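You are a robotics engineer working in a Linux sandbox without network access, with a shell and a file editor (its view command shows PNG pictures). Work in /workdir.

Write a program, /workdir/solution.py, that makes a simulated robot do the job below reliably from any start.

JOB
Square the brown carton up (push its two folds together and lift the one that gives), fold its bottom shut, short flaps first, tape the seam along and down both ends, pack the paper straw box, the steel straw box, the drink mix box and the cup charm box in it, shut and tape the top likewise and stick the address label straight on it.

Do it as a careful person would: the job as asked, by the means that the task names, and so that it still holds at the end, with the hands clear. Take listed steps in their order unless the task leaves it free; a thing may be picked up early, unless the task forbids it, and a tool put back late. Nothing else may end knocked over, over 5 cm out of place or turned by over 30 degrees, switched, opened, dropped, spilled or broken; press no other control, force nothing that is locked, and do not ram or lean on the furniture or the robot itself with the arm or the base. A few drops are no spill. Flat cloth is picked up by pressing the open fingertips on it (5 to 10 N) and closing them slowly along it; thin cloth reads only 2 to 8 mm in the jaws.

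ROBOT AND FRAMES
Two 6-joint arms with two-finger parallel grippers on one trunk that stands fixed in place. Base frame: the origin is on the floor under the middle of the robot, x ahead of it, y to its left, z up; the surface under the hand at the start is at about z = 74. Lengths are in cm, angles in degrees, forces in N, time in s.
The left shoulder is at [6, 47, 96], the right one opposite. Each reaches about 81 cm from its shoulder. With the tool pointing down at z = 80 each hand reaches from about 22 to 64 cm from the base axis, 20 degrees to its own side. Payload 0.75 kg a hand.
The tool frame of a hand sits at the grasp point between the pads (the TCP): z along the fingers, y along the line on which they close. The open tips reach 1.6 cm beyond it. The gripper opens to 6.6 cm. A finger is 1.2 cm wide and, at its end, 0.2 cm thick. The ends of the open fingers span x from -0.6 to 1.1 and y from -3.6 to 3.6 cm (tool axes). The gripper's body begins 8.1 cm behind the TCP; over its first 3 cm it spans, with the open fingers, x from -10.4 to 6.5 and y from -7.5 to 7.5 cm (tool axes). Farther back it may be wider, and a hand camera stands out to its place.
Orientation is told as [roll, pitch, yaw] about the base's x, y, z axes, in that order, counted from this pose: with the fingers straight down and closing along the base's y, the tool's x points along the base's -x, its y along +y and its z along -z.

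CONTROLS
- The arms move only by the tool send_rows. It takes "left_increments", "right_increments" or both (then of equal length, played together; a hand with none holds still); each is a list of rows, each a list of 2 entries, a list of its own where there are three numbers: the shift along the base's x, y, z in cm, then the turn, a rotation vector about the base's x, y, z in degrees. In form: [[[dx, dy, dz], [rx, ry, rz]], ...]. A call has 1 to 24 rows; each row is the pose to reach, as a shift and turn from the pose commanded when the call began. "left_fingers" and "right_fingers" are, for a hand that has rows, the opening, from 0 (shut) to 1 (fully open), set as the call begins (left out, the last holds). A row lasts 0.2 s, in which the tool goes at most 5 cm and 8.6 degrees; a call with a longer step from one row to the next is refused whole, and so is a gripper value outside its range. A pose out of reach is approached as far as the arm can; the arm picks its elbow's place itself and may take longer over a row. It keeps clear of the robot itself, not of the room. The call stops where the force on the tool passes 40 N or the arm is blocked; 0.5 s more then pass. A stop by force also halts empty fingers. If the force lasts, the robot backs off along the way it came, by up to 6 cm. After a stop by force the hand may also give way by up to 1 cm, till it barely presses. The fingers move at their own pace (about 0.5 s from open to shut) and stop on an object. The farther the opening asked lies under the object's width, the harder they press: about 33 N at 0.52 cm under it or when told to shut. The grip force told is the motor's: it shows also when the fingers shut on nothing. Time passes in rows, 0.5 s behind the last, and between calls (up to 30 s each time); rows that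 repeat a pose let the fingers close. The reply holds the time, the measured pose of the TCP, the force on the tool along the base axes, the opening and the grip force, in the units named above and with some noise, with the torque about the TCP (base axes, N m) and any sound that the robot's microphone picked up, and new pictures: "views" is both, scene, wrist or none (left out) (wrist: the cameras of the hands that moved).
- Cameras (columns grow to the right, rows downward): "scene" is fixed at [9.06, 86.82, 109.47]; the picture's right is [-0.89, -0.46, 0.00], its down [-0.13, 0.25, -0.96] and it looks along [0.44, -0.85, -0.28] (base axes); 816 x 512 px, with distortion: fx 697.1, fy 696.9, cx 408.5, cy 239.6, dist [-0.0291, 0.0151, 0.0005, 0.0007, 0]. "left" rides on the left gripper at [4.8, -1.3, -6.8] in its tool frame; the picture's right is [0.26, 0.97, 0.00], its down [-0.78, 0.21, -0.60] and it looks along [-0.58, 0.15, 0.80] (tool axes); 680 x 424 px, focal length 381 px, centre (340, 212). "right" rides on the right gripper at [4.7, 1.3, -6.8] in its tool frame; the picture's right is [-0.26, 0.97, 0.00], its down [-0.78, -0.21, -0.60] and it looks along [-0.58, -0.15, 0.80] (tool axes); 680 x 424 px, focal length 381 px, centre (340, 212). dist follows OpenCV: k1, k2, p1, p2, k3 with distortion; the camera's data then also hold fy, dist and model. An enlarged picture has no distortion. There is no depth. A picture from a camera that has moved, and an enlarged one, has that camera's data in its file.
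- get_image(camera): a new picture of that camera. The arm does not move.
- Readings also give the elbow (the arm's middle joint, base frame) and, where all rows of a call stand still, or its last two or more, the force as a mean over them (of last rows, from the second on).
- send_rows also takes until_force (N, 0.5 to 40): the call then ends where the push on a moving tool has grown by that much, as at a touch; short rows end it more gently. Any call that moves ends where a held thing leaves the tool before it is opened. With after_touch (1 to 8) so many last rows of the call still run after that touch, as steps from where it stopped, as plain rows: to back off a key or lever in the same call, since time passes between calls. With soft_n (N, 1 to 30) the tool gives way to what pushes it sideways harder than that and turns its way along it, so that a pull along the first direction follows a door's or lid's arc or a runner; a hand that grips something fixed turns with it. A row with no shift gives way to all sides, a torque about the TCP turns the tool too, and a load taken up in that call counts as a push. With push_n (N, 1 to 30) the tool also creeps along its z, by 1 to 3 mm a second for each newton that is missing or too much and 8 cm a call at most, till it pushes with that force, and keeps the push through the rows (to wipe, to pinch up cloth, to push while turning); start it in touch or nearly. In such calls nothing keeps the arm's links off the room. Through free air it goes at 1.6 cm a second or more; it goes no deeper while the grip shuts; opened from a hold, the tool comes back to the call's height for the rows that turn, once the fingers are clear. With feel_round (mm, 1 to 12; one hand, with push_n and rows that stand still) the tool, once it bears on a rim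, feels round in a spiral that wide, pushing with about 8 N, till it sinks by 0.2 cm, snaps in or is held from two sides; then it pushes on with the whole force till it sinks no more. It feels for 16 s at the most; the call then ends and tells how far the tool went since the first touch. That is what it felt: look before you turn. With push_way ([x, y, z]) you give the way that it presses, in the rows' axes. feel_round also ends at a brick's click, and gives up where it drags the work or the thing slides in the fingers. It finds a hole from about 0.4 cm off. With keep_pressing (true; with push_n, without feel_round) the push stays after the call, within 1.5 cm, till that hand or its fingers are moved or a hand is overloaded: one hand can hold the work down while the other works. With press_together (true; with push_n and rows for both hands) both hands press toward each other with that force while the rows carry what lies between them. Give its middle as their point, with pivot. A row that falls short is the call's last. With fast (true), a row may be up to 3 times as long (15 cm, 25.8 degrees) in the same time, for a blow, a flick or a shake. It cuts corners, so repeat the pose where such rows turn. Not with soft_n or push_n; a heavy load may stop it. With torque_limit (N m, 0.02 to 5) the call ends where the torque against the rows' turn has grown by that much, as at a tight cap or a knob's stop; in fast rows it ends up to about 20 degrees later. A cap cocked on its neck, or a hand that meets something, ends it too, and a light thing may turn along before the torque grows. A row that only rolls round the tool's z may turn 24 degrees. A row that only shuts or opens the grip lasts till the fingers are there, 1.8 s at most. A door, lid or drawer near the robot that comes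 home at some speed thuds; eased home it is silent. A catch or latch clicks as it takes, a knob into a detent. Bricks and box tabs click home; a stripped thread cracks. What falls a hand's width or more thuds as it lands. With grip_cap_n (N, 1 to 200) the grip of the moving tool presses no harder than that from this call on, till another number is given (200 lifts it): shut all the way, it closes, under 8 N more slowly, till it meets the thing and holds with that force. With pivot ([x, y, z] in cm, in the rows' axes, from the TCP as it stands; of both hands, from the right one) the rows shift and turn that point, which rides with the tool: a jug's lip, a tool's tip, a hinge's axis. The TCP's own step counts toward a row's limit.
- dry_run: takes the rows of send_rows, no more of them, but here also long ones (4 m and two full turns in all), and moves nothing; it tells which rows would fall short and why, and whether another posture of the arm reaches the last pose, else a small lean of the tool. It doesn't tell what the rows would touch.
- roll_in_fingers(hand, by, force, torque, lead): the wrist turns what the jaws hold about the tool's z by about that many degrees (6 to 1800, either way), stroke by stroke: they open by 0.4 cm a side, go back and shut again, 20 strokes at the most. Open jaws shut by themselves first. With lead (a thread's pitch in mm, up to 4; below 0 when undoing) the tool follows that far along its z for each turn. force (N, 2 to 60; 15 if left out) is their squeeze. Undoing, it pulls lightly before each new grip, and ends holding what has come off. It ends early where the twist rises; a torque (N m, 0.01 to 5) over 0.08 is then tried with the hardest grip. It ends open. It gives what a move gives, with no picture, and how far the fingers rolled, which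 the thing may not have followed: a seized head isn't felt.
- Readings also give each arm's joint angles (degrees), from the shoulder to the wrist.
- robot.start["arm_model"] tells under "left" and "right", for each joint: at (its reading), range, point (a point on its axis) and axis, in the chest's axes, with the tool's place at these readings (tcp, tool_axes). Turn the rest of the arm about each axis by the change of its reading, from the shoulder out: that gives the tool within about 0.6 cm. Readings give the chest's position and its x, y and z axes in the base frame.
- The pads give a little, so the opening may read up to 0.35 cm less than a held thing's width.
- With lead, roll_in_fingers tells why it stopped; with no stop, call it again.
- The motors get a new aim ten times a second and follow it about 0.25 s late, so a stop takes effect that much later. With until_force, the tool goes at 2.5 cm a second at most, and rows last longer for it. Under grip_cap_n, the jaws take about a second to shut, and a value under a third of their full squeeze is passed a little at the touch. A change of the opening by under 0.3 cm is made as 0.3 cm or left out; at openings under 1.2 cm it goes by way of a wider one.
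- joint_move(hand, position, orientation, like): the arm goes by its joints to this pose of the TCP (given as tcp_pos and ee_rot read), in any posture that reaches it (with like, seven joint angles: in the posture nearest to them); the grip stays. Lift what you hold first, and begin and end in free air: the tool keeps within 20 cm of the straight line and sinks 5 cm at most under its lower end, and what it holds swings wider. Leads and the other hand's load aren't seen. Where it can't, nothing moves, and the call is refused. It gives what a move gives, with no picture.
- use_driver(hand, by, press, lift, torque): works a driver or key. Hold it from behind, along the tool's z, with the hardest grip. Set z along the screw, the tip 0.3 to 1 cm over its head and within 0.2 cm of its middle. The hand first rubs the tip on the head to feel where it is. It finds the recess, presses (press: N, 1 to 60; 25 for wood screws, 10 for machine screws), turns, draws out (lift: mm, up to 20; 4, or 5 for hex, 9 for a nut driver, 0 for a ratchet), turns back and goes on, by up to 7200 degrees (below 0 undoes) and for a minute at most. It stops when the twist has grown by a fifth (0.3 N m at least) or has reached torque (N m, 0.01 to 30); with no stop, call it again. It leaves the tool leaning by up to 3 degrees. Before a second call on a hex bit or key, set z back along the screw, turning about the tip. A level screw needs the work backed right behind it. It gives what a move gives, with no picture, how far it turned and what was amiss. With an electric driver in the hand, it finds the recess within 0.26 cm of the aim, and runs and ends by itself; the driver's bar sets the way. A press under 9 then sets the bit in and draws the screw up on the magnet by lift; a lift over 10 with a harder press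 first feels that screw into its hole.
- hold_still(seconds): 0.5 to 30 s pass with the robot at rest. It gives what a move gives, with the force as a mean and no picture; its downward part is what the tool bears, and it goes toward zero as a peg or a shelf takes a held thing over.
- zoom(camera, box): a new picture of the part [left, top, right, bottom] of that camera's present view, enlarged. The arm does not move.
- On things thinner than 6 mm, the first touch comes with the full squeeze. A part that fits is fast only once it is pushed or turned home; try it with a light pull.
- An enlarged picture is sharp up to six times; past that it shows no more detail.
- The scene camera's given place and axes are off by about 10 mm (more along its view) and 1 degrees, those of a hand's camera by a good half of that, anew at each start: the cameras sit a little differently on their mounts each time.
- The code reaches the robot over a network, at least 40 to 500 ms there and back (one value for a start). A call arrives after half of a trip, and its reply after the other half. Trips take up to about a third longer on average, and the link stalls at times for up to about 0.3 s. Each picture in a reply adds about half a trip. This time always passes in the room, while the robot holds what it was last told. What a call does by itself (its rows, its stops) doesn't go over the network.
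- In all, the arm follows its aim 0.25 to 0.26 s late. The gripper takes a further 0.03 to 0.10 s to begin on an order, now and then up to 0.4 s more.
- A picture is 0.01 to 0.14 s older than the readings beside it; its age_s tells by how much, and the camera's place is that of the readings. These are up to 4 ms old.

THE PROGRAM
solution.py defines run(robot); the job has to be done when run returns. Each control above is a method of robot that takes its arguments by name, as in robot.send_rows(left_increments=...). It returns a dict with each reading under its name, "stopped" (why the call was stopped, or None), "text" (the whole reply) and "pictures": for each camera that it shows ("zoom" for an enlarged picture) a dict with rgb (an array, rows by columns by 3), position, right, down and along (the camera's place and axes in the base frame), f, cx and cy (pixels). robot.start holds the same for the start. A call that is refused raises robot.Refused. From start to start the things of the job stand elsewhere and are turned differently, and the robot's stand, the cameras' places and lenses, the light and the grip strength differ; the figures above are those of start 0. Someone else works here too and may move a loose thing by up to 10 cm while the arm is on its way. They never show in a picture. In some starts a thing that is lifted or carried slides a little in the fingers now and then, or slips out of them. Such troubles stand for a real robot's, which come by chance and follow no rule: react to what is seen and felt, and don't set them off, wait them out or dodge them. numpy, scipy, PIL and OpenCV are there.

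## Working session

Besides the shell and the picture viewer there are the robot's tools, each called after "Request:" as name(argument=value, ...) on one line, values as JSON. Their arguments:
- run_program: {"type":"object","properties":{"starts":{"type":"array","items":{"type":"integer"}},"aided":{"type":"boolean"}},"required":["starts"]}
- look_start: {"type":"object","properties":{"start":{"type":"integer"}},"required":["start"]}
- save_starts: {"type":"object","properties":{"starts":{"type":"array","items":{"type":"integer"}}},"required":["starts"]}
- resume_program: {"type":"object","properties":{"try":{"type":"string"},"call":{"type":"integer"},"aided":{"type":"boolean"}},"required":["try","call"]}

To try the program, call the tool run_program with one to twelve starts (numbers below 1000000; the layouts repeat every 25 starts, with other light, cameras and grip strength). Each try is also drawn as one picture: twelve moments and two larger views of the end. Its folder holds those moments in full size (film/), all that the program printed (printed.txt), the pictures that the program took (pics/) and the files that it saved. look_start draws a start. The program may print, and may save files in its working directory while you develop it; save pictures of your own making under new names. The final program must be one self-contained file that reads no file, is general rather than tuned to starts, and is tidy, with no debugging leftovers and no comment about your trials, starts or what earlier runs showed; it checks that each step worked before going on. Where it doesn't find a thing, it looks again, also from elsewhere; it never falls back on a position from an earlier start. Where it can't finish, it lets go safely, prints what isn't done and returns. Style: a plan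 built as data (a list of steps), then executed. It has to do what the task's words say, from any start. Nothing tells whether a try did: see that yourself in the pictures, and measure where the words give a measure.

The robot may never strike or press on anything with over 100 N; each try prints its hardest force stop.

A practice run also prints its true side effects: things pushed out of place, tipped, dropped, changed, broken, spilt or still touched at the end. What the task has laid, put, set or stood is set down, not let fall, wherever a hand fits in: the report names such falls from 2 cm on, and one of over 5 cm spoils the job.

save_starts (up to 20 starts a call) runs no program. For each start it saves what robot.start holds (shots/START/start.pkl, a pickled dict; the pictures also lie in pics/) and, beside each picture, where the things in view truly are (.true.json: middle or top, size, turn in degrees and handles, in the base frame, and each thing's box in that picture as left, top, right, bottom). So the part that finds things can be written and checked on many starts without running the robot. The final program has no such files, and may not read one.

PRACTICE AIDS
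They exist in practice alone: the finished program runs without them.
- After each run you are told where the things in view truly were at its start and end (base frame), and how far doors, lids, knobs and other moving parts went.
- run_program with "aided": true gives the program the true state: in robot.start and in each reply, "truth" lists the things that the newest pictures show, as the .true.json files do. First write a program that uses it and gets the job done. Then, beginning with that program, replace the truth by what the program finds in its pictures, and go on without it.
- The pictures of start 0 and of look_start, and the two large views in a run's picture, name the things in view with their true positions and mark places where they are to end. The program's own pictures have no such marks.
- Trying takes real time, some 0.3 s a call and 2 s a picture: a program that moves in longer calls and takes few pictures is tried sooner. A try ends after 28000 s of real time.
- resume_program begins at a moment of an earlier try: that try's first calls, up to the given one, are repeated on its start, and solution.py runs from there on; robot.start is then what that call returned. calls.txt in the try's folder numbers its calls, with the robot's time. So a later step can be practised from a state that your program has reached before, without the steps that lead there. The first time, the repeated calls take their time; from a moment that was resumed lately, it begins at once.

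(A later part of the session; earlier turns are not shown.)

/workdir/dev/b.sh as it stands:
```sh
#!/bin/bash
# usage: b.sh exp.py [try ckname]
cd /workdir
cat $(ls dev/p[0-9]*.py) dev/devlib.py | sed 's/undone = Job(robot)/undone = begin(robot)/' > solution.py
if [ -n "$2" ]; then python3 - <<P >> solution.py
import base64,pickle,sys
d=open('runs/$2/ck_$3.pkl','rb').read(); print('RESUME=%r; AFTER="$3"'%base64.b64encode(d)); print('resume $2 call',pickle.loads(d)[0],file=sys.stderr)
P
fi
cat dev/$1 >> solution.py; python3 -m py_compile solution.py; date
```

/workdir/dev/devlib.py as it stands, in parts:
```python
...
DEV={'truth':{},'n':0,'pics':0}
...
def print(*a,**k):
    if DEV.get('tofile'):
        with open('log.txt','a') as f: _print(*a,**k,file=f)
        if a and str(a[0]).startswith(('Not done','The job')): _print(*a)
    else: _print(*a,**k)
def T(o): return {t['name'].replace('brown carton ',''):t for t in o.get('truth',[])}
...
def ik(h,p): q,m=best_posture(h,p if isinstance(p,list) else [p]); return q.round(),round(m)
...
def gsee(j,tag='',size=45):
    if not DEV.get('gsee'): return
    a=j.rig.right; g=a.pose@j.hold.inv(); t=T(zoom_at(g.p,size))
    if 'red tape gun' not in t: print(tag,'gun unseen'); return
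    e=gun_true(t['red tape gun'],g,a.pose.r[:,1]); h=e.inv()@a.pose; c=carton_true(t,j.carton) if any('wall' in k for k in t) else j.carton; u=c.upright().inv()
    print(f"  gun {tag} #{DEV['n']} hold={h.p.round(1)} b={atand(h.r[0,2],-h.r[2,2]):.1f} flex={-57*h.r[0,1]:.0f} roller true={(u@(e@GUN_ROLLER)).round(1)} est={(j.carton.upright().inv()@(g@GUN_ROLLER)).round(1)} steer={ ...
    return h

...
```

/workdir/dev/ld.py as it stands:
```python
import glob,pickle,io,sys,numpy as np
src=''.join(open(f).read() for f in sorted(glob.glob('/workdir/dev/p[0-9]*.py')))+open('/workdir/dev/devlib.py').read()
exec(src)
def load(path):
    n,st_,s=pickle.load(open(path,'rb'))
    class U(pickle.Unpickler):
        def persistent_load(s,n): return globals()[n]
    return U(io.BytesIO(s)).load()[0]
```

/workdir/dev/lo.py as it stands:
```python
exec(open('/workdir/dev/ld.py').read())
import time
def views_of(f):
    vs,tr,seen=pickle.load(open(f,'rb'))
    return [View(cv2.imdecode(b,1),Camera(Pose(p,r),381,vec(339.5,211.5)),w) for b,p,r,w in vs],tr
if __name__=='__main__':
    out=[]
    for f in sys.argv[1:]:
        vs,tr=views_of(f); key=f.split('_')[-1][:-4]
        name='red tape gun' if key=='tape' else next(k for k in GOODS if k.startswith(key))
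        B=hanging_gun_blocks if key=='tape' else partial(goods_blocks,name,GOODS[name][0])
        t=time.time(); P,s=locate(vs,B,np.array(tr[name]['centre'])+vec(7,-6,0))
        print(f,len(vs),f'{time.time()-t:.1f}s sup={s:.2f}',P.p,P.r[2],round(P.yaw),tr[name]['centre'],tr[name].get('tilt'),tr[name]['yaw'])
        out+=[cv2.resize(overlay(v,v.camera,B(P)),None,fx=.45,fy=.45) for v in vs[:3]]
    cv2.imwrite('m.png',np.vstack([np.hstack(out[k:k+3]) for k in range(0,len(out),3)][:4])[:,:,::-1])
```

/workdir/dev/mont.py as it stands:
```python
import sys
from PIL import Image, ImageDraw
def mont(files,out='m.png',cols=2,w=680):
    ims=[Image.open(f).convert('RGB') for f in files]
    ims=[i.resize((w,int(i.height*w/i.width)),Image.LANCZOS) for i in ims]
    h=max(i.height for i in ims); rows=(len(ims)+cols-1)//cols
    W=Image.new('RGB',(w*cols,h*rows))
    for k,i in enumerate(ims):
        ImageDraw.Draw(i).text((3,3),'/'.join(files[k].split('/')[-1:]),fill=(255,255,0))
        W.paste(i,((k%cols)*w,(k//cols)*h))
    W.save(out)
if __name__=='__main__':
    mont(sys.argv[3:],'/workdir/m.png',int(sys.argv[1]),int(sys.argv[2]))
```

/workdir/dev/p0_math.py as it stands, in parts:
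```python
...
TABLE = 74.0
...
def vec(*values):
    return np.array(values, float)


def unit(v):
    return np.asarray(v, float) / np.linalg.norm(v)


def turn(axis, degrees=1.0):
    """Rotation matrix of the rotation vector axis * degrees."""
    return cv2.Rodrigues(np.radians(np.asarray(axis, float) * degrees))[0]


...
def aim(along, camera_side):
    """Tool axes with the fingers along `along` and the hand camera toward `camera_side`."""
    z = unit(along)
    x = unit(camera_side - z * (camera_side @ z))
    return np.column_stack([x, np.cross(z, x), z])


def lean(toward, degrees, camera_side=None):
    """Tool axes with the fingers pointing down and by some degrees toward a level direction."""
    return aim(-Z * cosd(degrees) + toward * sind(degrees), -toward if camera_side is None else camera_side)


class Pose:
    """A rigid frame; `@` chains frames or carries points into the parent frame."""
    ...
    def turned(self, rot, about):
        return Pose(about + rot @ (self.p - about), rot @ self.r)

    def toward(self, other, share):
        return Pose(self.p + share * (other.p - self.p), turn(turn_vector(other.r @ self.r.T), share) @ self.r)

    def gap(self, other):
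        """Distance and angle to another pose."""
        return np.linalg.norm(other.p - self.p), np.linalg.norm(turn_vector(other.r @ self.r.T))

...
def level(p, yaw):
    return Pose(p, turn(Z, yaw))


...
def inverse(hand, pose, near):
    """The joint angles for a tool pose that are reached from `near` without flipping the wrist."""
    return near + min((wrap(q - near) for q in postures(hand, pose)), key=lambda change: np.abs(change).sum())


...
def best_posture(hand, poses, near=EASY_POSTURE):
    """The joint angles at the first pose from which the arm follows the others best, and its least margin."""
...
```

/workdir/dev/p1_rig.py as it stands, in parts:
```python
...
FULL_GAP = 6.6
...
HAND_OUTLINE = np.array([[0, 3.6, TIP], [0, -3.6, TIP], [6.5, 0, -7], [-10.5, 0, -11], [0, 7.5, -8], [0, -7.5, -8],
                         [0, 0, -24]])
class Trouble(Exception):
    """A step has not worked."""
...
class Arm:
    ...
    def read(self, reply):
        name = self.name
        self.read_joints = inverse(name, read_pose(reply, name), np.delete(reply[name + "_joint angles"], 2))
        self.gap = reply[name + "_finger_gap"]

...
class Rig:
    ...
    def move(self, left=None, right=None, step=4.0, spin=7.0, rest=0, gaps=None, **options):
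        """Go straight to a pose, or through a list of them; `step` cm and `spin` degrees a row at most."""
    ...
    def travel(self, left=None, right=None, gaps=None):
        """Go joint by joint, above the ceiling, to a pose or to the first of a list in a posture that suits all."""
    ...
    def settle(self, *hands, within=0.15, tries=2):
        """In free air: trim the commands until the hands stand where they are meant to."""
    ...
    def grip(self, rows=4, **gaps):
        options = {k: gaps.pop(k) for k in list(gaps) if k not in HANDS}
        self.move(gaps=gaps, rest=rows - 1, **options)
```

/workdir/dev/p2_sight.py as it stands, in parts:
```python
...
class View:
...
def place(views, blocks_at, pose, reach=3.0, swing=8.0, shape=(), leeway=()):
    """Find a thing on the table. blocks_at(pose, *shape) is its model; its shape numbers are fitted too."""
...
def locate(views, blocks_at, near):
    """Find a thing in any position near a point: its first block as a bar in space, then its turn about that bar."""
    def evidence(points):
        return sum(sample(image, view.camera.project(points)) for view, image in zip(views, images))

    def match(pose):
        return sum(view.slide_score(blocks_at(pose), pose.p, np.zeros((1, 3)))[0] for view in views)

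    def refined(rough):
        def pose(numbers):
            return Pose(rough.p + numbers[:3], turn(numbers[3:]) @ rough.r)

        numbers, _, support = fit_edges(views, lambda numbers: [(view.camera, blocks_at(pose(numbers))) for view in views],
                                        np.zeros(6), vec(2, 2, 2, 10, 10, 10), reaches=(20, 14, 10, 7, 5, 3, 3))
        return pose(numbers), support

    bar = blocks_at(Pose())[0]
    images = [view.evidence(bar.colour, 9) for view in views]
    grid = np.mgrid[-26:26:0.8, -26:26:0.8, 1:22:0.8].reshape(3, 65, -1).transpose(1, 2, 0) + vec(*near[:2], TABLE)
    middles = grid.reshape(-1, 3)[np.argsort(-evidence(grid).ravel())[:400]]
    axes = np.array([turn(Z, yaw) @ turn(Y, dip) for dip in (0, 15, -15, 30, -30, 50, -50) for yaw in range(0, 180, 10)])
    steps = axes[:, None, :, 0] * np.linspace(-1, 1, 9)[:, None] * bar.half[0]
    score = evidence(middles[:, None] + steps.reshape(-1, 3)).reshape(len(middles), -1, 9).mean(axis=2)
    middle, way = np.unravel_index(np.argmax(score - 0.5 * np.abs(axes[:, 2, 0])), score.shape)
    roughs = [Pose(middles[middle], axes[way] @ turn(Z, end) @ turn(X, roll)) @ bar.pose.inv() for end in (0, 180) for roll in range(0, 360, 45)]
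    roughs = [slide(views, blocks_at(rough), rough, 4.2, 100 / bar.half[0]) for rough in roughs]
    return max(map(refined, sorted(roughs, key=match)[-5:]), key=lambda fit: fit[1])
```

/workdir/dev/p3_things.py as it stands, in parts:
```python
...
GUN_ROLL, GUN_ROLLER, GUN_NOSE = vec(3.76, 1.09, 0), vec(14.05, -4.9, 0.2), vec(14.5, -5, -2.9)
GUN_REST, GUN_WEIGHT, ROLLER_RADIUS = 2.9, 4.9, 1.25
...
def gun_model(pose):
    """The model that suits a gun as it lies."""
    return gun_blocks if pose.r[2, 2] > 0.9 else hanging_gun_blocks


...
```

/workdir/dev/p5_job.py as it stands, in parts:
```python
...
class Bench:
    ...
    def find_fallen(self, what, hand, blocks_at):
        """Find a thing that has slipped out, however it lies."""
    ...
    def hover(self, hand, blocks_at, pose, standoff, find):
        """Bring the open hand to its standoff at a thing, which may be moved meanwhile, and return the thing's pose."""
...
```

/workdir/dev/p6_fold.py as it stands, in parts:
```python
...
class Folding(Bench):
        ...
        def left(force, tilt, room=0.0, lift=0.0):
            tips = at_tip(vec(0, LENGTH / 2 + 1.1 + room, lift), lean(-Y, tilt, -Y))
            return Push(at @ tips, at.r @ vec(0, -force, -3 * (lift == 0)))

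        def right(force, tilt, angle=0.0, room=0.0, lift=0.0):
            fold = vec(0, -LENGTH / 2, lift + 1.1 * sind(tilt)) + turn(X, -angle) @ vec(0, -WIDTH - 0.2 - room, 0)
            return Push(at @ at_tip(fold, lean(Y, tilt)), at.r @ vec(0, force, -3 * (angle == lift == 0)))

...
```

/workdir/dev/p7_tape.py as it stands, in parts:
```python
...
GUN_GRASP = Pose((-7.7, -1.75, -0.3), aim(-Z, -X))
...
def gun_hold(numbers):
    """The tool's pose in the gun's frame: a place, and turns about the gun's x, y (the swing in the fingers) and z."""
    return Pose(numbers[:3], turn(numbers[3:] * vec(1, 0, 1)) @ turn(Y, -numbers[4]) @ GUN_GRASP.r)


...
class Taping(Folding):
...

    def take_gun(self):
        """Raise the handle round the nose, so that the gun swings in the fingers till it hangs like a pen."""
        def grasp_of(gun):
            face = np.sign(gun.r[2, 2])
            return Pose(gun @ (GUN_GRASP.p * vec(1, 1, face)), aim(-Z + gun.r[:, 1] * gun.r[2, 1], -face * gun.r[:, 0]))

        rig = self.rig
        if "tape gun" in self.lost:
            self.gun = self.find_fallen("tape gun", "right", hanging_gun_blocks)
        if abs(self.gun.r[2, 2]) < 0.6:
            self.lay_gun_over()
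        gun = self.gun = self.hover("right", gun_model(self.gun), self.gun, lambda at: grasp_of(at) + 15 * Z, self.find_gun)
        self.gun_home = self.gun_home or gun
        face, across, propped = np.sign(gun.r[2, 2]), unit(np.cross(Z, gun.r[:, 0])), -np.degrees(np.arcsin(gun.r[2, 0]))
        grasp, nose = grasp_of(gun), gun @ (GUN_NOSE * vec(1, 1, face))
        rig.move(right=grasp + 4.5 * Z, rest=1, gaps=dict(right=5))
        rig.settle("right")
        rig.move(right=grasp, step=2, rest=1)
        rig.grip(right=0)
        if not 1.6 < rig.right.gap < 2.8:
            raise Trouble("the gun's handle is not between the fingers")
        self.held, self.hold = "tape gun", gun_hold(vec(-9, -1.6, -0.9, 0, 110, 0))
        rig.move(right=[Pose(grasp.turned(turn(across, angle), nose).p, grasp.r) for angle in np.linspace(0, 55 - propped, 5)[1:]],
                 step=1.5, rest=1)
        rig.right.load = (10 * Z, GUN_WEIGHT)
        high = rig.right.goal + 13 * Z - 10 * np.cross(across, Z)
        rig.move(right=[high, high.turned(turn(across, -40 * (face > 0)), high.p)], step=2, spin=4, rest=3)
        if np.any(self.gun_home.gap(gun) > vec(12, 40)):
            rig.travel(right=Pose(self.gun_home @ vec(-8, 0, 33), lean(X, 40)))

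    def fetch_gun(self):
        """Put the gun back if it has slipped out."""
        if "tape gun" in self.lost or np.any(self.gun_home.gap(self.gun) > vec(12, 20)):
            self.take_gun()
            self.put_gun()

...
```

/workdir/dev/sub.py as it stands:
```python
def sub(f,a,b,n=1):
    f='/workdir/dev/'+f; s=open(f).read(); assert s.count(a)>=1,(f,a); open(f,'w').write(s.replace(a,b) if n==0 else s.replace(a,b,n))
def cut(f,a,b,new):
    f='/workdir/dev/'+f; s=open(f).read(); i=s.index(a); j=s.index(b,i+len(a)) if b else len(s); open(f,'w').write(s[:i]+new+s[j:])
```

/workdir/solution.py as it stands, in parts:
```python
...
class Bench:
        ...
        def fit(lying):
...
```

View /workdir/m.png

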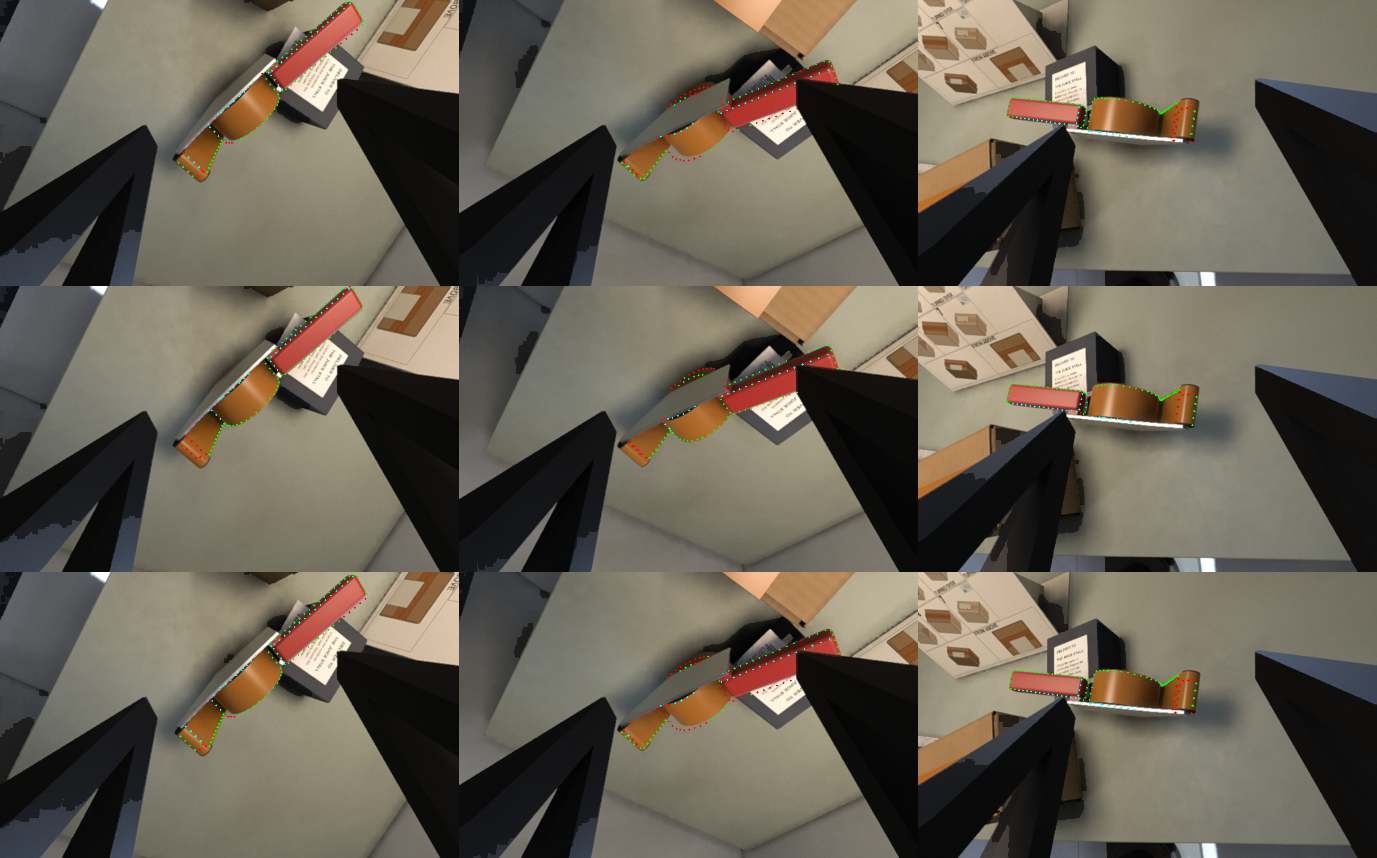

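```bash
cd /workdir; python3 - <<'E'
exec(open('/workdir/dev/sub.py').read())
cut('p7_tape.py','    def take_gun(self):','    def fetch_gun(self):','''    def lift_gun(self, grasp, width):
        """Grip the handle and raise it round the nose, so that the gun swings in the fingers till it hangs."""
        rig, gun = self.rig, self.gun
        across, propped = unit(np.cross(Z, gun.r[:, 0])), -np.degrees(np.arcsin(gun.r[2, 0]))
        nose = gun @ (GUN_NOSE * vec(1, 1, gun.r[2, 2]))
        rig.move(right=grasp + 4.5 * Z, rest=1, gaps=dict(right=width + 3))
        rig.settle("right")
        rig.move(right=grasp, step=2, rest=1)
        rig.grip(right=0)
        if not -0.4 < rig.right.gap - width < 0.8:
            raise Trouble("the gun's handle is not between the fingers")
        self.held, self.hold = "tape gun", gun_hold(vec(-9, -1.6, -0.9, 0, 110, 0))
        rig.move(right=[Pose(grasp.turned(turn(across, angle), nose).p, grasp.r) for angle in np.linspace(0, 55 - propped, 5)[1:]],
                 step=1.5, rest=1)
        rig.right.load = (10 * Z, GUN_WEIGHT)
        rig.move(right=rig.right.goal + 13 * Z - 10 * np.cross(across, Z), step=2)

    def lay_gun_over(self):
        """Lift a gun that has come to stand on its edge, and tip it onto its side plate near its place."""
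        def over_home(x, height, tilt):
            return Pose((x, self.gun_home.p[1] - 3, TABLE + height), lean(X, tilt, side * Y))

        rig, gun = self.rig, self.gun
        along = unit(np.cross(gun.r[:, 2], Z))
        side = -np.sign(along @ gun.r[:, 0])
        grasp = Pose(gun @ vec(-7.7, -1.7, 0), aim(-Z + gun.r[:, 2] * gun.r[2, 2], side * along))
        rig.travel(right=[grasp + 15 * Z, over_home(48, 34, 0), over_home(46, 13, 65)], gaps=dict(right=FULL_GAP))
        self.lift_gun(grasp, 3.2)
        rig.move(right=[over_home(48, 34, 0), over_home(46, 26, 65), over_home(46, 13, 65)], step=2, spin=5, rest=1)
        gsee(self, 'tipped')  # DEV
        self.held = rig.right.load = None
        self.lost["tape gun"] = rig.right.pose @ (10 * Z)
        rig.grip(right=FULL_GAP)
        clear = Pose(rig.right.goal.p, lean(X, 65))
        rig.move(right=[clear, clear + 15 * Z], step=2, spin=4)
        self.gun = self.find_fallen("tape gun", "right", hanging_gun_blocks)

    def take_gun(self):
        """Take the gun so that it hangs from the fingers like a pen."""
        def grasp_of(gun):
            face = np.sign(gun.r[2, 2])
            return Pose(gun @ (GUN_GRASP.p * vec(1, 1, face)), aim(-Z + gun.r[:, 1] * gun.r[2, 1], -face * gun.r[:, 0]))

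        rig = self.rig
        if "tape gun" in self.lost:
            self.gun = self.find_fallen("tape gun", "right", hanging_gun_blocks)
        if abs(self.gun.r[2, 1]) > 0.7:
            self.lay_gun_over()
        gun = self.gun = self.hover("right", gun_model(self.gun), self.gun, lambda at: grasp_of(at) + 15 * Z, self.find_gun)
        self.gun_home = self.gun_home or gun
        self.lift_gun(grasp_of(gun), 2)
        high = rig.right.goal
        rig.move(right=high.turned(turn(high.r[:, 1], -40 * (gun.r[2, 2] > 0)), high.p), step=2, spin=4, rest=3)
        if np.any(self.gun_home.gap(gun) > vec(12, 40)):
            rig.travel(right=Pose(self.gun_home @ vec(-8, 0, 33), lean(X, 40)))

''')
E
cat > /tmp/t.py <<'E'
exec(open('/workdir/dev/ld.py').read())
for yaw in (0,40,-90):
  for up in (1,-1):
    g=Pose((50,-50,80),turn(Z,yaw)@turn(X,90*up))
    along=unit(np.cross(g.r[:,2],Z)); side=-np.sign(along@g.r[:,0])
    gr=Pose(g@vec(-7.7,-1.7,0),aim(-Z,side*along))
    for y in (-42,-60):
        oh=lambda x,h,t: Pose((x,y,TABLE+h),lean(X,t,side*Y))
        gz=oh(46,13,65).r@gr.r.T@g.r[:,2]
        ps=[gr+15*Z]+[(gr+20*Z).toward(oh(48,34,0),s) for s in np.linspace(0,1,5)]+[oh(47,30,32),oh(46,26,65),oh(46,13,65),Pose(oh(46,13,65).p,lean(X,65))]
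        print(yaw,up,y,'side',side,'gz',gz.round(2),ik('right',ps),ik('right',oh(46,13,65)))
E
python3 /tmp/t.py
```

```text
0 1 -42 side 1.0 gz [-0.42  0.   -0.91] (array([ -5.,   6., 108.,   0.,  66.,  -5.]), 25) (array([ 13.,  13., 148.,  16., -47.,  84.]), 25)
0 1 -60 side 1.0 gz [-0.42  0.   -0.91] (array([ -5.,   6., 108.,   0.,  66.,  -5.]), 11) (array([-31.,  16., 142., 140.,  47., -74.]), 25)
0 -1 -42 side -1.0 gz [-0.42  0.   -0.91] (array([ -5.,   4., 104.,   0.,  73.,  -5.]), 25) (array([ 13.,  13., 148.,  16., -47., -96.]), 25)
0 -1 -60 side -1.0 gz [-0.42  0.   -0.91] (array([  -5.,    4.,  104., -180.,  -73.,  175.]), -5) (array([-31.,  16., 142., -40., -47., -74.]), 25)
40 1 -42 side 1.0 gz [-0.42  0.   -0.91] (array([-12.,  10., 102.,   0.,  68., -52.]), 25) (array([ 13.,  13., 148.,  16., -47.,  84.]), 25)
40 1 -60 side 1.0 gz [-0.42  0.   -0.91] (array([-12.,  10., 102.,   0.,  68., -52.]), 11) (array([-31.,  16., 142., 140.,  47., -74.]), 25)
40 -1 -42 side -1.0 gz [-0.42  0.   -0.91] (array([-12.,   8.,  98.,   0.,  74., -52.]), 25) (array([ 13.,  13., 148.,  16., -47., -96.]), 25)
40 -1 -60 side -1.0 gz [-0.42  0.   -0.91] (array([ -12.,    8.,   98., -180.,  -74.,  128.]), -5) (array([-31.,  16., 142., -40., -47., -74.]), 25)
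-90 1 -42 side 1.0 gz [-0.42  0.   -0.91] (array([ 6., 20., 88.,  0., 73., 96.]), 25) (array([ 13.,  13., 148.,  16., -47.,  84.]), 25)
-90 1 -60 side 1.0 gz [-0.42  0.   -0.91] (array([ 6., 20., 88.,  0., 73., 96.]), 11) (array([-31.,  16., 142., 140.,  47., -74.]), 25)
-90 -1 -42 side -1.0 gz [-0.42  0.   -0.91] (array([ 6., 18., 84.,  0., 78., 96.]), 25) (array([ 13.,  13., 148.,  16., -47., -96.]), 25)
-90 -1 -60 side -1.0 gz [-0.42  0.   -0.91] (array([ 6., 18., 84.,  0., 78., 96.]), -79) (array([-31.,  16., 142., -40., -47., -74.]), 25)
```

```bash
cd /workdir; cat > /tmp/t.py <<'E'
exec(open('/workdir/dev/ld.py').read())
for hd in (35,50):
 for side in (1,-1):
    for ly in (-22,-32,-42):
        F=level((45,ly-27,TABLE),hd)
        oh=lambda h,t: F@Pose((0,0,h),lean(X,t,side*Y))
        ps=[oh(34,0),oh(32,20),oh(30,40),oh(26,65),oh(20,68),oh(11,70)]
        ps+=[ps[-1].toward(Pose(ps[-1].p,F.r@lean(X,70)),s) for s in (.3,.6,1)]
        q=best_posture('right',ps)[0]; qs=[]
        for p in ps: q=inverse('right',p,q); qs.append(q)
        qs=np.array(qs)
        print(hd,side,ly,ik('right',ps),qs[:,3:].min(0).round(),qs[:,3:].max(0).round(),(ps[5]@vec(0,0,-20)).round(),round(min((p@HAND_OUTLINE)[:,1].min() for p in ps)-ly),round(min((p@HAND_OUTLINE)[:,2].min() for p in ps)-74,1))
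E
python3 /tmp/t.py
```

```text
35 1 -22 (array([-3.,  6., 78.,  0., 95., 52.]), 12) [   0.   54. -163.] [110.  95.  52.] [ 30. -60.  92.] -42 6.7
35 1 -32 (array([-17.,  10.,  74.,   0.,  97.,  38.]), 22) [   0.   66. -153.] [91. 97. 38.] [ 30. -70.  92.] -42 6.7
35 1 -42 (array([-29.,  19.,  61.,   0., 101.,  26.]), 25) [   0.   73. -143.] [ 79. 101.  26.] [ 30. -80.  92.] -42 6.7
35 -1 -22 (array([  -3.,    6.,   78., -180.,  -95.,   52.]), -5) [-180.  -95.  -73.] [-70. -54.  52.] [ 30. -60.  92.] -40 6.7
35 -1 -32 (array([ -17.,   10.,   74., -180.,  -97.,   38.]), -5) [-180.  -97.  -63.] [-89. -66.  38.] [ 30. -70.  92.] -40 6.7
35 -1 -42 (array([ -29.,   19.,   61., -180., -101.,   26.]), -5) [-180. -101.  -53.] [-101.  -73.   37.] [ 30. -80.  92.] -40 6.7
50 1 -22 (array([-3.,  6., 78.,  0., 95., 37.]), 20) [   0.   67. -155.] [90. 95. 37.] [ 33. -63.  92.] -44 6.7
50 1 -32 (array([-17.,  10.,  74.,   0.,  97.,  23.]), 25) [   0.   75. -147.] [76. 97. 23.] [ 33. -73.  92.] -44 6.7
50 1 -42 (array([-29.,  19.,  61.,   0., 101.,  11.]), 25) [   0.   84. -138.] [ 67. 101.  11.] [ 33. -83.  92.] -44 6.7
50 -1 -22 (array([  -3.,    6.,   78., -180.,  -95.,   37.]), -5) [-180.  -95.  -65.] [-90. -67.  37.] [ 33. -63.  92.] -44 6.7
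50 -1 -32 (array([ -17.,   10.,   74., -180.,  -97.,   23.]), -5) [-180.  -97.  -57.] [-104.  -75.   33.] [ 33. -73.  92.] -44 6.7
50 -1 -42 (array([ -29.,   19.,   61., -180., -101.,   11.]), -5) [-180. -101.  -48.] [-113.  -84.   42.] [ 33. -83.  92.] -44 6.7
```

```bash
cd /workdir; python3 - <<'E'
exec(open('/workdir/dev/sub.py').read())
cut('p7_tape.py','    def lay_gun_over(self):','    def take_gun(self):','''    def lay_gun_over(self):
        """Lift a gun that has come to stand on its edge, and tip it onto its side near its place."""
        def over(height, tilt, camera_side=Y):
            return level((45, self.label.p[1] - 27, TABLE + height), 40) @ Pose(r=lean(X, tilt, camera_side))

        rig, face = self.rig, self.gun.r[:, 2]
        along = np.cross(Z, face)
        grasp = Pose(self.gun @ vec(-7.7, -1.7, 0), aim(face * face[2] - Z, along * np.sign(along @ vec(-1, 0.5, 0))))
        rig.travel(right=grasp + 15 * Z, gaps=dict(right=FULL_GAP))
        self.lift_gun(grasp, 3.2)
        rig.travel(right=over(36, 0))
        rig.move(right=[over(26, 65), over(11, 70)], step=2, spin=5, rest=1)
        gsee(self, 'tipped')  # DEV
        self.held = rig.right.load = None
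        self.lost["tape gun"] = rig.right.pose @ (10 * Z)
        rig.grip(right=FULL_GAP)
        rig.move(right=[over(11, 70, -Z), over(26, 60, -Z)], step=2, spin=4)
        self.gun = self.find_fallen("tape gun", "right", hanging_gun_blocks)

''')
E
cat > dev/e2.py <<'E'
DEV['quiet']=0.; DEV['gsee']=0; DEV['stop_at']='turn it'; DEV['tofile']=1
def hook(j,name,args):
    if name=='put_gun' and not DEV.get('dropped'):
        DEV['dropped']=1; DEV['gsee']=0
        j.rig.move(right=j.rig.right.goal+vec(8,0,-6)); j.rig.grip(right=5); j.rig.grip(right=0)
        raise Trouble('dropped on purpose')
DEV['hook']=hook
E
dev/b.sh e2.py 106_start114 0353_fetch_gun
```

```text
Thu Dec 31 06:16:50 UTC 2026resume 106_start114 call 353
```

Request:
resume_program(try="106_start114", call=353, aided=true)

```text
start 114: the program ran to its end; ended at 811 s after 54 calls; force stops 0; side effects: none; picture: runs/107_start114/film.png
truly, at the start (base frame, cm): brown carton middle [42.7, 4.5, 74.2], turned -95.0 degrees; paper straw box middle [44.3, 45.8, 76.0], turned -13.0 degrees; brown carton inside top [38.5, 4.8, 81.3], turned -95.0 degrees; steel straw box middle [42.7, 38.8, 75.6], turned -13.0 degrees; drink mix box middle [46.1, 30.5, 76.2], turned -13.0 degrees; cup charm box middle [36.0, 32.7, 75.9], turned -13.0 degrees; address label middle [54.4, -27.0, 81.5], turned -90.0 degrees; brown carton back bottom flap middle [33.1, -8.7, 75.1], turned to 0.0 degrees (shut 90.0, open 0.0); brown carton back wall middle [41.4, -9.5, 75.1], turned to 178.0 degrees (shut 90.0, open 0.0); brown carton right bottom flap middle [33.1, -12.3, 74.4], turned to -0.0 degrees (shut 90.0, open 0.0); brown carton front bottom flap middle [34.3, 5.2, 74.2],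 turned to 0.0 degrees (shut 90.0, open 0.0); brown carton right wall middle [41.1, -13.0, 74.4], turned to 2.0 degrees (shut 90.0, open 0.0); brown carton left bottom flap middle [35.0, 8.7, 74.8], turned to 0.0 degrees (shut 90.0, open 0.0); brown carton left wall middle [43.0, 8.0, 74.8], turned to 2.0 degrees (shut 90.0, open 0.0); brown carton back top flap middle [49.8, -10.2, 75.1], turned to 0.0 degrees (shut 90.0, open 0.0); brown carton right top flap middle [49.1, -13.7, 74.4], turned to -0.0 degrees (shut 90.0, open 0.0)
truly, at the end (base frame, cm): brown carton middle [30.6, -12.4, 85.9], turned -82.0 degrees; paper straw box middle [44.3, 45.8, 76.0], turned -13.0 degrees; brown carton inside top [37.7, -11.3, 90.1], turned -82.0 degrees; steel straw box middle [42.7, 38.8, 75.6], turned -13.0 degrees; drink mix box middle [44.2, 32.8, 76.2], turned -12.0 degrees; cup charm box middle [36.0, 32.7, 75.9], turned -13.0 degrees; address label middle [54.4, -27.0, 81.5], turned -90.0 degrees; brown carton right bottom flap middle [38.7, -18.3, 90.3], turned to 90.0 degrees (shut 90.0, open 0.0); brown carton right wall middle [39.3, -21.9, 85.9], turned to 89.9 degrees (shut 90.0, open 0.0); red tape gun middle [44.9, -43.8, 76.9], turned 2.0 degrees; white goods tray middle [42.7, 38.7, 74.6], turned -103.0 degrees; brown carton front bottom flap middle [34.1, -11.8, 90.7], turned to 90.3 degrees (shut 90.0, open 0.0); brown carton right top flap middle [39.3, -21.9, 77.9], turned to -0.0 degrees (shut 90.0, open 0.0); brown carton back bottom flap middle [41.3, -10.8, 90.7], turned to 90.2 degrees (shut 90.0, open 0.0); brown carton back wall middle [44.8, -10.2, 85.9], turned to 90.1 degrees (shut 90.0, open 0.0)
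truly, parts that move: brown carton back bottom flap turns from 90 (shut) to 0 (open) degrees: 0 at the start, 0 to 90.3 on the way, 90.2 at the end; brown carton back wall turns from 90 (shut) to 0 (open) degrees: 178 at the start, 90 to 178 on the way, 90.1 at the end; brown carton right bottom flap turns from 90 (shut) to 0 (open) degrees: -0 at the start, -0 to 90 on the way, 90 at the end; brown carton front bottom flap turns from 90 (shut) to 0 (open) degrees: 0 at the start, 0 to 90.3 on the way, 90.3 at the end; brown carton right wall turns from 90 (shut) to 0 (open) degrees: 2 at the start, 2 to 90 on the way, 89.9 at the end; brown carton left bottom flap turns from 90 (shut) to 0 (open) degrees: 0 at the start, 0 to 90 on the way, 90 at the end; brown carton left wall turns from 90 (shut) to 0 (open) degrees: 2 at the start, 2 to 90 on the way, 89.9 at the end; brown carton back top flap turns from 90 (shut) to 0 (open) degrees: 0 at the start, -0.2 to 0 on the way, -0.2 at the end
The job is done.
```

```bash
cd /workdir; cut -c1-200 runs/107_start114/log.txt; ls runs/107_start114/*.jpg | head -40
```

```text
have the gun back in its place after the bottom
== fetch_gun #353 cpu=0
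tape gun #359 sup=0.46 p=[ 56.6 -18.2  83.2] yaw=66.4  err=[ 7.6 15.   2. ] -8.6 up=[-0.15  0.73 -0.66]
tape gun #365 sup=0.50 p=[ 49.2 -33.2  81.5] yaw=-106.4  err=[0.2 0.  0.3] -1.4 up=[-0.22 -0.97  0.01]
tape gun #385 sup=0.69 p=[ 53.2 -55.6  76.6] yaw=-3.5  err=[ 0.3 -0.3 -0.3] -0.5 up=[-0.02  0.    1.  ]
hover #387 sup=0.64 p=[ 53.3 -55.5  76.6] yaw=-3.8
tape gun #404 sup=0.74 p=[ 45.2 -44.1  76.9] yaw=0.7  err=[ 0.3 -0.3  0. ] -1.3
== withdraw #404 cpu=18
== park #406 cpu=18
The job is done.
runs/107_start114/v0359_001_tape.jpg
runs/107_start114/v0359_002_tape.jpg
runs/107_start114/v0359_003_tape.jpg
runs/107_start114/v0365_004_tape.jpg
runs/107_start114/v0365_005_tape.jpg
runs/107_start114/v0365_006_tape.jpg
runs/107_start114/v0365_007_tape.jpg
runs/107_start114/v0365_008_tape.jpg
runs/107_start114/v0385_009_tape.jpg
runs/107_start114/v0385_010_tape.jpg
runs/107_start114/v0385_011_tape.jpg
runs/107_start114/v0387_012_hover.jpg
runs/107_start114/v0404_013_tape.jpg
```

```bash
cd /workdir; python3 dev/mont.py 3 460 runs/107_start114/v0359_00*.jpg runs/107_start114/v0365_00[678]*.jpg runs/107_start114/v0385_0*.jpg
```

```text
(no output)
```

View /workdir/m.png

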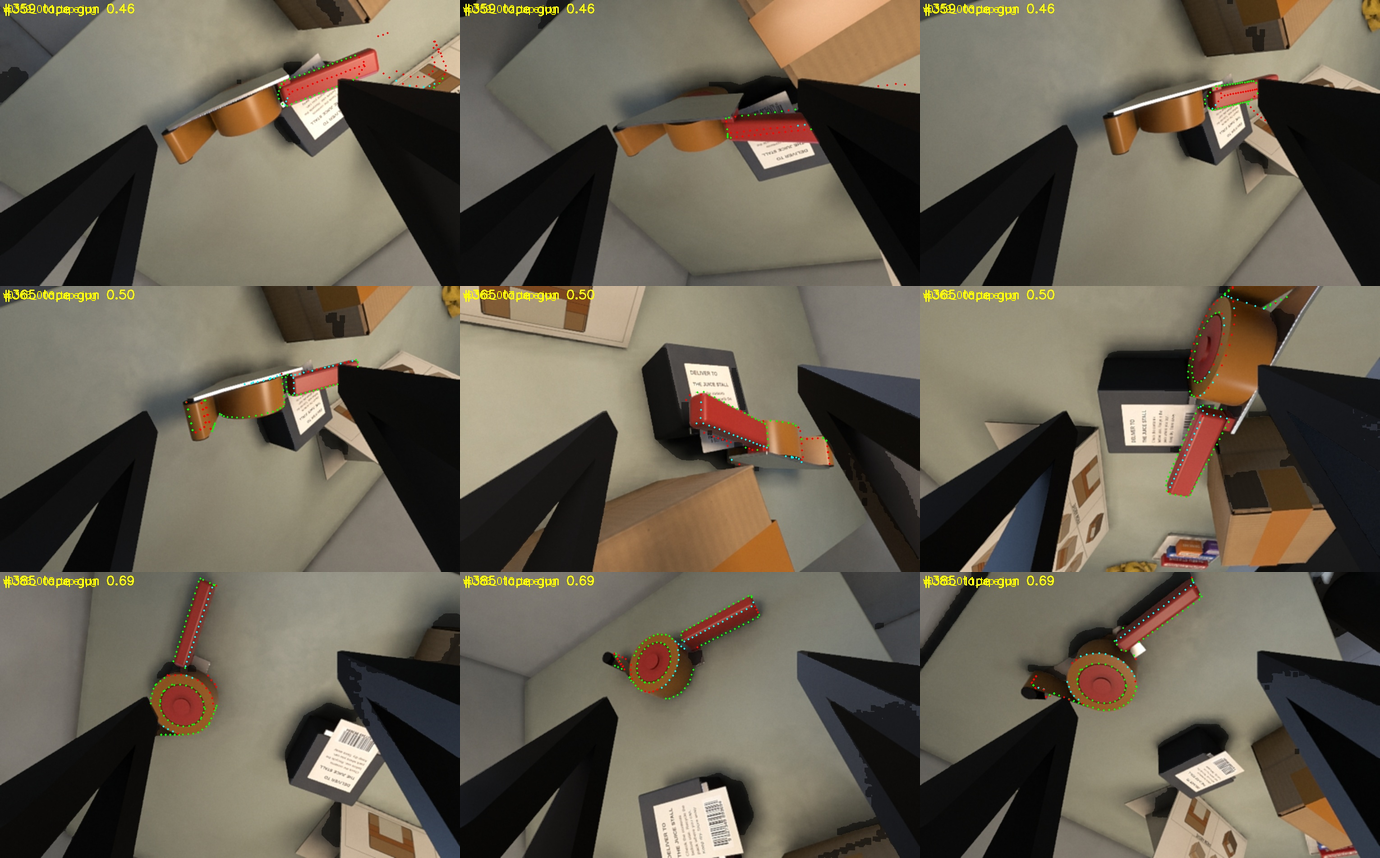

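```bash
cd /workdir; python3 - <<'E'
exec(open('/workdir/dev/sub.py').read())
sub('p2_sight.py','''key=lambda fit: fit[1])
''','''key=lambda fit: fit[1] * match(fit[0]))
''')
E
python3 dev/lo.py runs/107_start114/v0359_tape.pkl runs/107_start114/v0365_tape.pkl runs/107_start114/v0385_tape.pkl runs/106_start114/v0360_tape.pkl runs/106_start114/v0388_tape.pkl; ls runs/104_start101/ck* | sed 's/.*ck_//' | tr '\n' ' '; grep -n "ck_\|^==" /dev/null; ls runs/103_start0/ck* | sed 's/.*ck_//' | tr '\n' ' '
```

```text
runs/107_start114/v0359_tape.pkl 3 4.3s sup=0.51 [ 49.29 -33.58  81.53] [-0.15 -0.99  0.07] -108 [49.0, -33.2, 81.2] 90 -105.0
runs/107_start114/v0365_tape.pkl 5 6.7s sup=0.50 [ 49.13 -33.29  81.52] [-0.22 -0.98  0.02] -106 [49.0, -33.2, 81.2] 90 -105.0
runs/107_start114/v0385_tape.pkl 3 3.9s sup=0.68 [ 53.16 -55.55  76.63] [-0.02  0.    1.  ] -3 [52.9, -55.3, 76.9] 0 -3.0
runs/106_start114/v0360_tape.pkl 3 4.2s sup=0.51 [ 49.1  -33.6   82.08] [-0.2  -0.98  0.05] -107 [49.0, -33.2, 81.2] 90 -105.0
runs/106_start114/v0388_tape.pkl 3 4.1s sup=0.42 [ 48.86 -33.51  82.63] [ 0.07 -0.99  0.14] -112 [49.0, -33.2, 81.2] 90 -105.0
0000_calibrate.pkl 0042_survey.pkl 0050_align.pkl 0067_open_carton.pkl 0087_square_carton.pkl 0104_stand_carton.pkl 0123_fold_short_flaps.pkl 0123_slide_carton.pkl 0138_fold_long_flaps.pkl 0170_crease_long_flaps.pkl 0170_slide_carton.pkl 0191_take_gun.pkl seam.pkl 0241_tape_seam.pkl 0286_put_gun.pkl tape.pkl 0304_turn_over.pkl 0344_splay_flaps.pkl 0359_pack.pkl 0379_pack.pkl 0399_pack.pkl 0423_pack.pkl 0442_fold_short_flaps.pkl 0442_slide_carton.pkl 0456_fold_long_flaps.pkl 0493_crease_long_flaps.pkl 0510_slide_carton.pkl 0527_take_gun.pkl seam.pkl 0573_tape_seam.pkl 0617_put_gun.pkl tape.pkl 0635_take_label.pkl 0666_sight_label.pkl label.pkl 0689_press_label.pkl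 label.pkl 0000_calibrate.pkl 0043_survey.pkl 0055_align.pkl 0072_open_carton.pkl 0092_square_carton.pkl 0114_stand_carton.pkl 0140_fold_short_flaps.pkl 0140_slide_carton.pkl 0163_fold_long_flaps.pkl 0215_crease_long_flaps.pkl 0215_slide_carton.pkl 0237_take_gun.pkl seam.pkl 0289_tape_seam.pkl 0333_put_gun.pkl tape.pkl 0351_turn_over.pkl 0403_splay_flaps.pkl 0418_pack.pkl 0434_pack.pkl 0453_pack.pkl 0473_pack.pkl 0491_pack.pkl 0514_pack.pkl 0534_fold_short_flaps.pkl 0534_slide_carton.pkl 0550_fold_long_flaps.pkl 0597_crease_long_flaps.pkl 0614_slide_carton.pkl 0629_take_gun.pkl seam.pkl 0676_tape_seam.pkl 0721_put_gun.pkl 0730_slide_carton.pkl 0730_take_gun.pkl 0750_slide_carton.pkl 0750_take_gun.pkl 
```

```bash
cd /workdir; cat > dev/e3.py <<'E'
DEV['quiet']=0.; DEV['stop_at']='tape the top'; DEV['tofile']=1
DROPS={'paper straw box':(vec(0,0,8),25),'steel straw box':(vec(0,-6,24),0),'drink mix box':(vec(0,0,16),40),'cup charm box':None}
def hook(j,name,args):
    if name=='stow_box' and args[0] in DROPS:
        d=DROPS.pop(args[0]); g=j.rig.left.goal
        if d is None: j.rig.move(left=g+12*Z); raise Trouble('stopped on purpose')
        j.rig.move(left=[g+6*Z,g.turned(turn(X,d[1]),g.p)+d[0]]); j.rig.grip(left=6.6); j.rig.grip(left=0)
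        raise Trouble('dropped on purpose')
DEV['hook']=hook
E
dev/b.sh e3.py 104_start101 0359_pack
```

```text
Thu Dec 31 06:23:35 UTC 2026resume 104_start101 call 359
```

Request:
resume_program(try="104_start101", call=359, aided=true)

```text
start 101: the program ran to its end; ended at 1300 s after 293 calls; force stops 0; side effects: none; picture: runs/108_start101/film.png
truly, at the start (base frame, cm): brown carton middle [49.0, 4.2, 74.2], turned -103.0 degrees; paper straw box middle [51.7, 44.8, 76.0], turned 5.0 degrees; brown carton inside top [44.9, 5.2, 81.3], turned -103.0 degrees; steel straw box middle [52.3, 37.6, 75.6], turned 5.0 degrees; drink mix box middle [58.1, 30.6, 76.2], turned 5.0 degrees; cup charm box middle [47.7, 29.8, 75.9], turned 5.0 degrees; address label middle [59.4, -27.0, 81.5], turned -90.0 degrees; brown carton back bottom flap middle [37.8, -7.6, 75.1], turned to 0.0 degrees (shut 90.0, open 0.0); brown carton right bottom flap middle [37.4, -11.1, 74.4], turned to -0.0 degrees (shut 90.0, open 0.0); brown carton back wall middle [46.0, -9.4, 75.1], turned to 178.0 degrees (shut 90.0, open 0.0); white goods tray middle [52.3, 37.5, 74.6], turned -85.0 degrees; brown carton front bottom flap middle [40.8, 6.1, 74.2], turned to 0.0 degrees (shut 90.0, open 0.0); brown carton left bottom flap middle [42.0, 9.4, 74.8], turned to 0.0 degrees (shut 90.0, open 0.0); brown carton back top flap middle [54.1, -11.3, 75.1], turned to 0.0 degrees (shut 90.0, open 0.0); brown carton left wall middle [49.8, 7.7, 74.8], turned to 2.0 degrees (shut 90.0, open 0.0); brown carton front top flap middle [57.2, 2.4, 74.2], turned to 0.0 degrees (shut 90.0, open 0.0)
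truly, at the end (base frame, cm): brown carton middle [47.4, -1.3, 79.0], turned -92.0 degrees; paper straw box middle [36.6, -0.8, 76.3], turned -91.0 degrees; drink mix box middle [42.8, -1.3, 79.4], turned -92.0 degrees; cup charm box middle [36.1, -0.9, 79.4], turned -96.0 degrees; address label middle [59.4, -27.0, 81.5], turned -90.0 degrees; red tape gun middle [49.9, -42.7, 76.9], turned -4.0 degrees; white goods tray middle [52.3, 37.9, 74.6], turned -85.0 degrees
truly, parts that move: brown carton back bottom flap turns from 90 (shut) to 0 (open) degrees: 0 at the start, -1.2 to 90.3 on the way, 90 at the end; brown carton right bottom flap turns from 90 (shut) to 0 (open) degrees: -0 at the start, -0.1 to 132.9 on the way, 89.7 at the end; brown carton back wall turns from 90 (shut) to 0 (open) degrees: 178 at the start, 45 to 178 on the way, 90 at the end; brown carton front bottom flap turns from 90 (shut) to 0 (open) degrees: 0 at the start, 0 to 90.3 on the way, 90 at the end; brown carton left bottom flap turns from 90 (shut) to 0 (open) degrees: 0 at the start, 0 to 133 on the way, 89.7 at the end; brown carton back top flap turns from 90 (shut) to 0 (open) degrees: 0 at the start, -107.3 to 90.3 on the way, 43.6 at the end; brown carton left wall turns from 90 (shut) to 0 (open) degrees: 2 at the start, 2 to 135 on the way, 90 at the end; brown carton front top flap turns from 90 (shut) to 0 (open) degrees: 0 at the start, -100.7 to 90.3 on the way, 46 at the end
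The job is done.
```

```bash
cd /workdir; cut -c1-170 runs/108_start101/log.txt | grep -v "^carton\|^glance" | head -90
```

```text
pack the paper straw box
== take_box paper straw box #359 cpu=1
hover #364 sup=0.94 p=[51.5 44.8 76. ] yaw=5.0
== stow_box paper straw box #369 cpu=1
  dropped on purpose
TROUBLE #372 dropped on purpose
  true p=[37.5  0.1 79. ] yaw=92 ez=1.00 o=90 b=90,90,91,90 t=-56,0,-60,0
== withdraw #373 cpu=1
== review #376 cpu=1
== check_packed paper straw box #380 cpu=6
paper straw box #382 sup=0.03 p=[32.5  3.1 76.3] yaw=-91.8  err=[-19.4 -43.1   0.3] -6.8
paper straw box #384 sup=0.01 p=[28.1  9.  76.3] yaw=-75.8  err=[-23.8 -37.2   0.3] 9.2
paper straw box #386 sup=0.02 p=[30.4  9.  76.3] yaw=-42.7  err=[-21.5 -37.2   0.3] 42.3
  the paper straw box is not seen in the carton
TROUBLE #386 the paper straw box is not seen in the carton
  true p=[37.4  0.1 79. ] yaw=92 ez=1.00 o=90 b=90,90,90,90 t=-56,0,-60,0
== take_box paper straw box #387 cpu=7
paper straw box #395 sup=0.85 p=[51.6 46.4 76.2] yaw=5.1  err=[-0.3  0.2  0.2] 0.1 up=[-0.    0.04  1.  ]
hover #397 sup=0.91 p=[51.6 46.3 76.2] yaw=5.1
== stow_box paper straw box #402 cpu=10
  gap 3.92 [ 0.  -0.  -0.1]
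== check_packed paper straw box #411 cpu=10
paper straw box #413 sup=0.91 p=[34.6  0.4 76.3] yaw=-86.5  err=[-0.1  0.2  0. ] 0.5
pack the steel straw box
== take_box steel straw box #413 cpu=10
hover #418 sup=0.93 p=[52.  38.1 75.6] yaw=5.2
== stow_box steel straw box #423 cpu=10
   >> #425 heard: thud
  dropped on purpose
TROUBLE #426 dropped on purpose
  true p=[37.4  0.1 79. ] yaw=92 ez=1.00 o=90 b=90,90,91,90 t=-56,0,-60,0
== withdraw #427 cpu=10
== review #429 cpu=10
== check_packed steel straw box #433 cpu=15
steel straw box #435 sup=0.06 p=[37.   3.3 75.9] yaw=-83.8  err=[-14.9 -29.   -3.2] 2.2
steel straw box #437 sup=0.03 p=[35.8  9.1 75.9] yaw=-81.1  err=[-16.1 -23.2  -3.2] 4.9
steel straw box #439 sup=0.04 p=[32.4  9.  75.9] yaw=-115.6  err=[-19.5 -23.3  -3.2] -29.6
  the steel straw box is not seen in the carton
TROUBLE #439 the steel straw box is not seen in the carton
  true p=[37.4  0.1 79. ] yaw=92 ez=1.00 o=90 b=90,90,90,90 t=-56,0,-60,0
== take_box steel straw box #440 cpu=17
steel straw box #448 sup=0.72 p=[51.8 32.4 79.1] yaw=-174.8  err=[-0.1  0.1 -0. ] 1.2 up=[-0.05  0.02 -1.  ]
hover #450 sup=0.90 p=[51.7 32.4 79.1] yaw=4.8
== stow_box steel straw box #455 cpu=19
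  gap 3.92 [ 0.2 -0.4  0.3]
== check_packed steel straw box #463 cpu=19
steel straw box #465 sup=0.79 p=[40.3 -0.1 75.9] yaw=-86.8  err=[-0.1  0.1  0. ] 0.2
pack the drink mix box
== take_box drink mix box #465 cpu=19
hover #471 sup=0.75 p=[57.8 31.1 76.2] yaw=5.4
== stow_box drink mix box #474 cpu=19
   >> #476 heard: thud
  dropped on purpose
TROUBLE #477 dropped on purpose
  true p=[37.3  0.1 79. ] yaw=92 ez=1.00 o=90 b=90,90,91,90 t=-56,0,-60,0
== withdraw #478 cpu=19
== review #481 cpu=19
== check_packed drink mix box #485 cpu=25
drink mix box #488 sup=0.01 p=[43.7  2.7 78.9] yaw=-96.6  err=[-15.1 -31.1   2.3] -16.6
drink mix box #490 sup=0.17 p=[44.2  7.1 78.9] yaw=-88.7  err=[-14.6 -26.7   2.3] -8.7
drink mix box #492 sup=0.04 p=[32.2  9.2 78.9] yaw=-115.6  err=[-26.6 -24.6   2.3] -35.6
  the drink mix box is not seen in the carton
TROUBLE #492 the drink mix box is not seen in the carton
  true p=[37.3  0.1 79. ] yaw=92 ez=1.00 o=90 b=90,90,91,90 t=-56,0,-60,0
== take_box drink mix box #493 cpu=26
drink mix box #501 sup=0.79 p=[58.6 34.1 76.6] yaw=10.3  err=[-0.2  0.3 -0. ] 0.3 up=[ 0.04 -1.    0.06]
hover #503 sup=0.75 p=[58.6 34.  76.6] yaw=10.6
== stow_box drink mix box #508 cpu=28
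  gap 3.53 [ 0.1 -0.   0.3]
== check_packed drink mix box #517 cpu=29
drink mix box #519 sup=0.35 p=[40.3  0.2 79.4] yaw=-80.8  err=[-0.3  0.1 -0. ] 6.2
pack the cup charm box
== take_box cup charm box #519 cpu=29
hover #524 sup=0.79 p=[47.3 30.2 75.9] yaw=6.4
== stow_box cup charm box #529 cpu=29
  stopped on purpose
TROUBLE #530 stopped on purpose
  true p=[37.3  0.1 79. ] yaw=92 ez=1.00 o=90 b=90,90,91,90 t=-56,0,-60,0
== withdraw #531 cpu=29
== review #537 cpu=29
== check_packed cup charm box #541 cpu=34
cup charm box #543 sup=0.07 p=[37.1  3.2 79.4] yaw=-83.9  err=[-10.6 -26.7   3.5] -0.9
cup charm box #545 sup=0.09 p=[38.6  5.4 79.4] yaw=-89.7  err=[ -9.1 -24.5   3.5] -6.7
cup charm box #547 sup=0.21 p=[39.7  5.2 79.4] yaw=-86.9  err=[ -8.  -24.7   3.5] -3.9
  the cup charm box is not seen in the carton
TROUBLE #547 the cup charm box is not seen in the carton
  true p=[37.3  0.1 79. ] yaw=92 ez=1.00 o=90 b=90,90,90,90 t=-56,0,-60,0
== take_box cup charm box #548 cpu=36
hover #552 sup=0.71 p=[47.4 30.  75.9] yaw=7.8
== stow_box cup charm box #555 cpu=36
```

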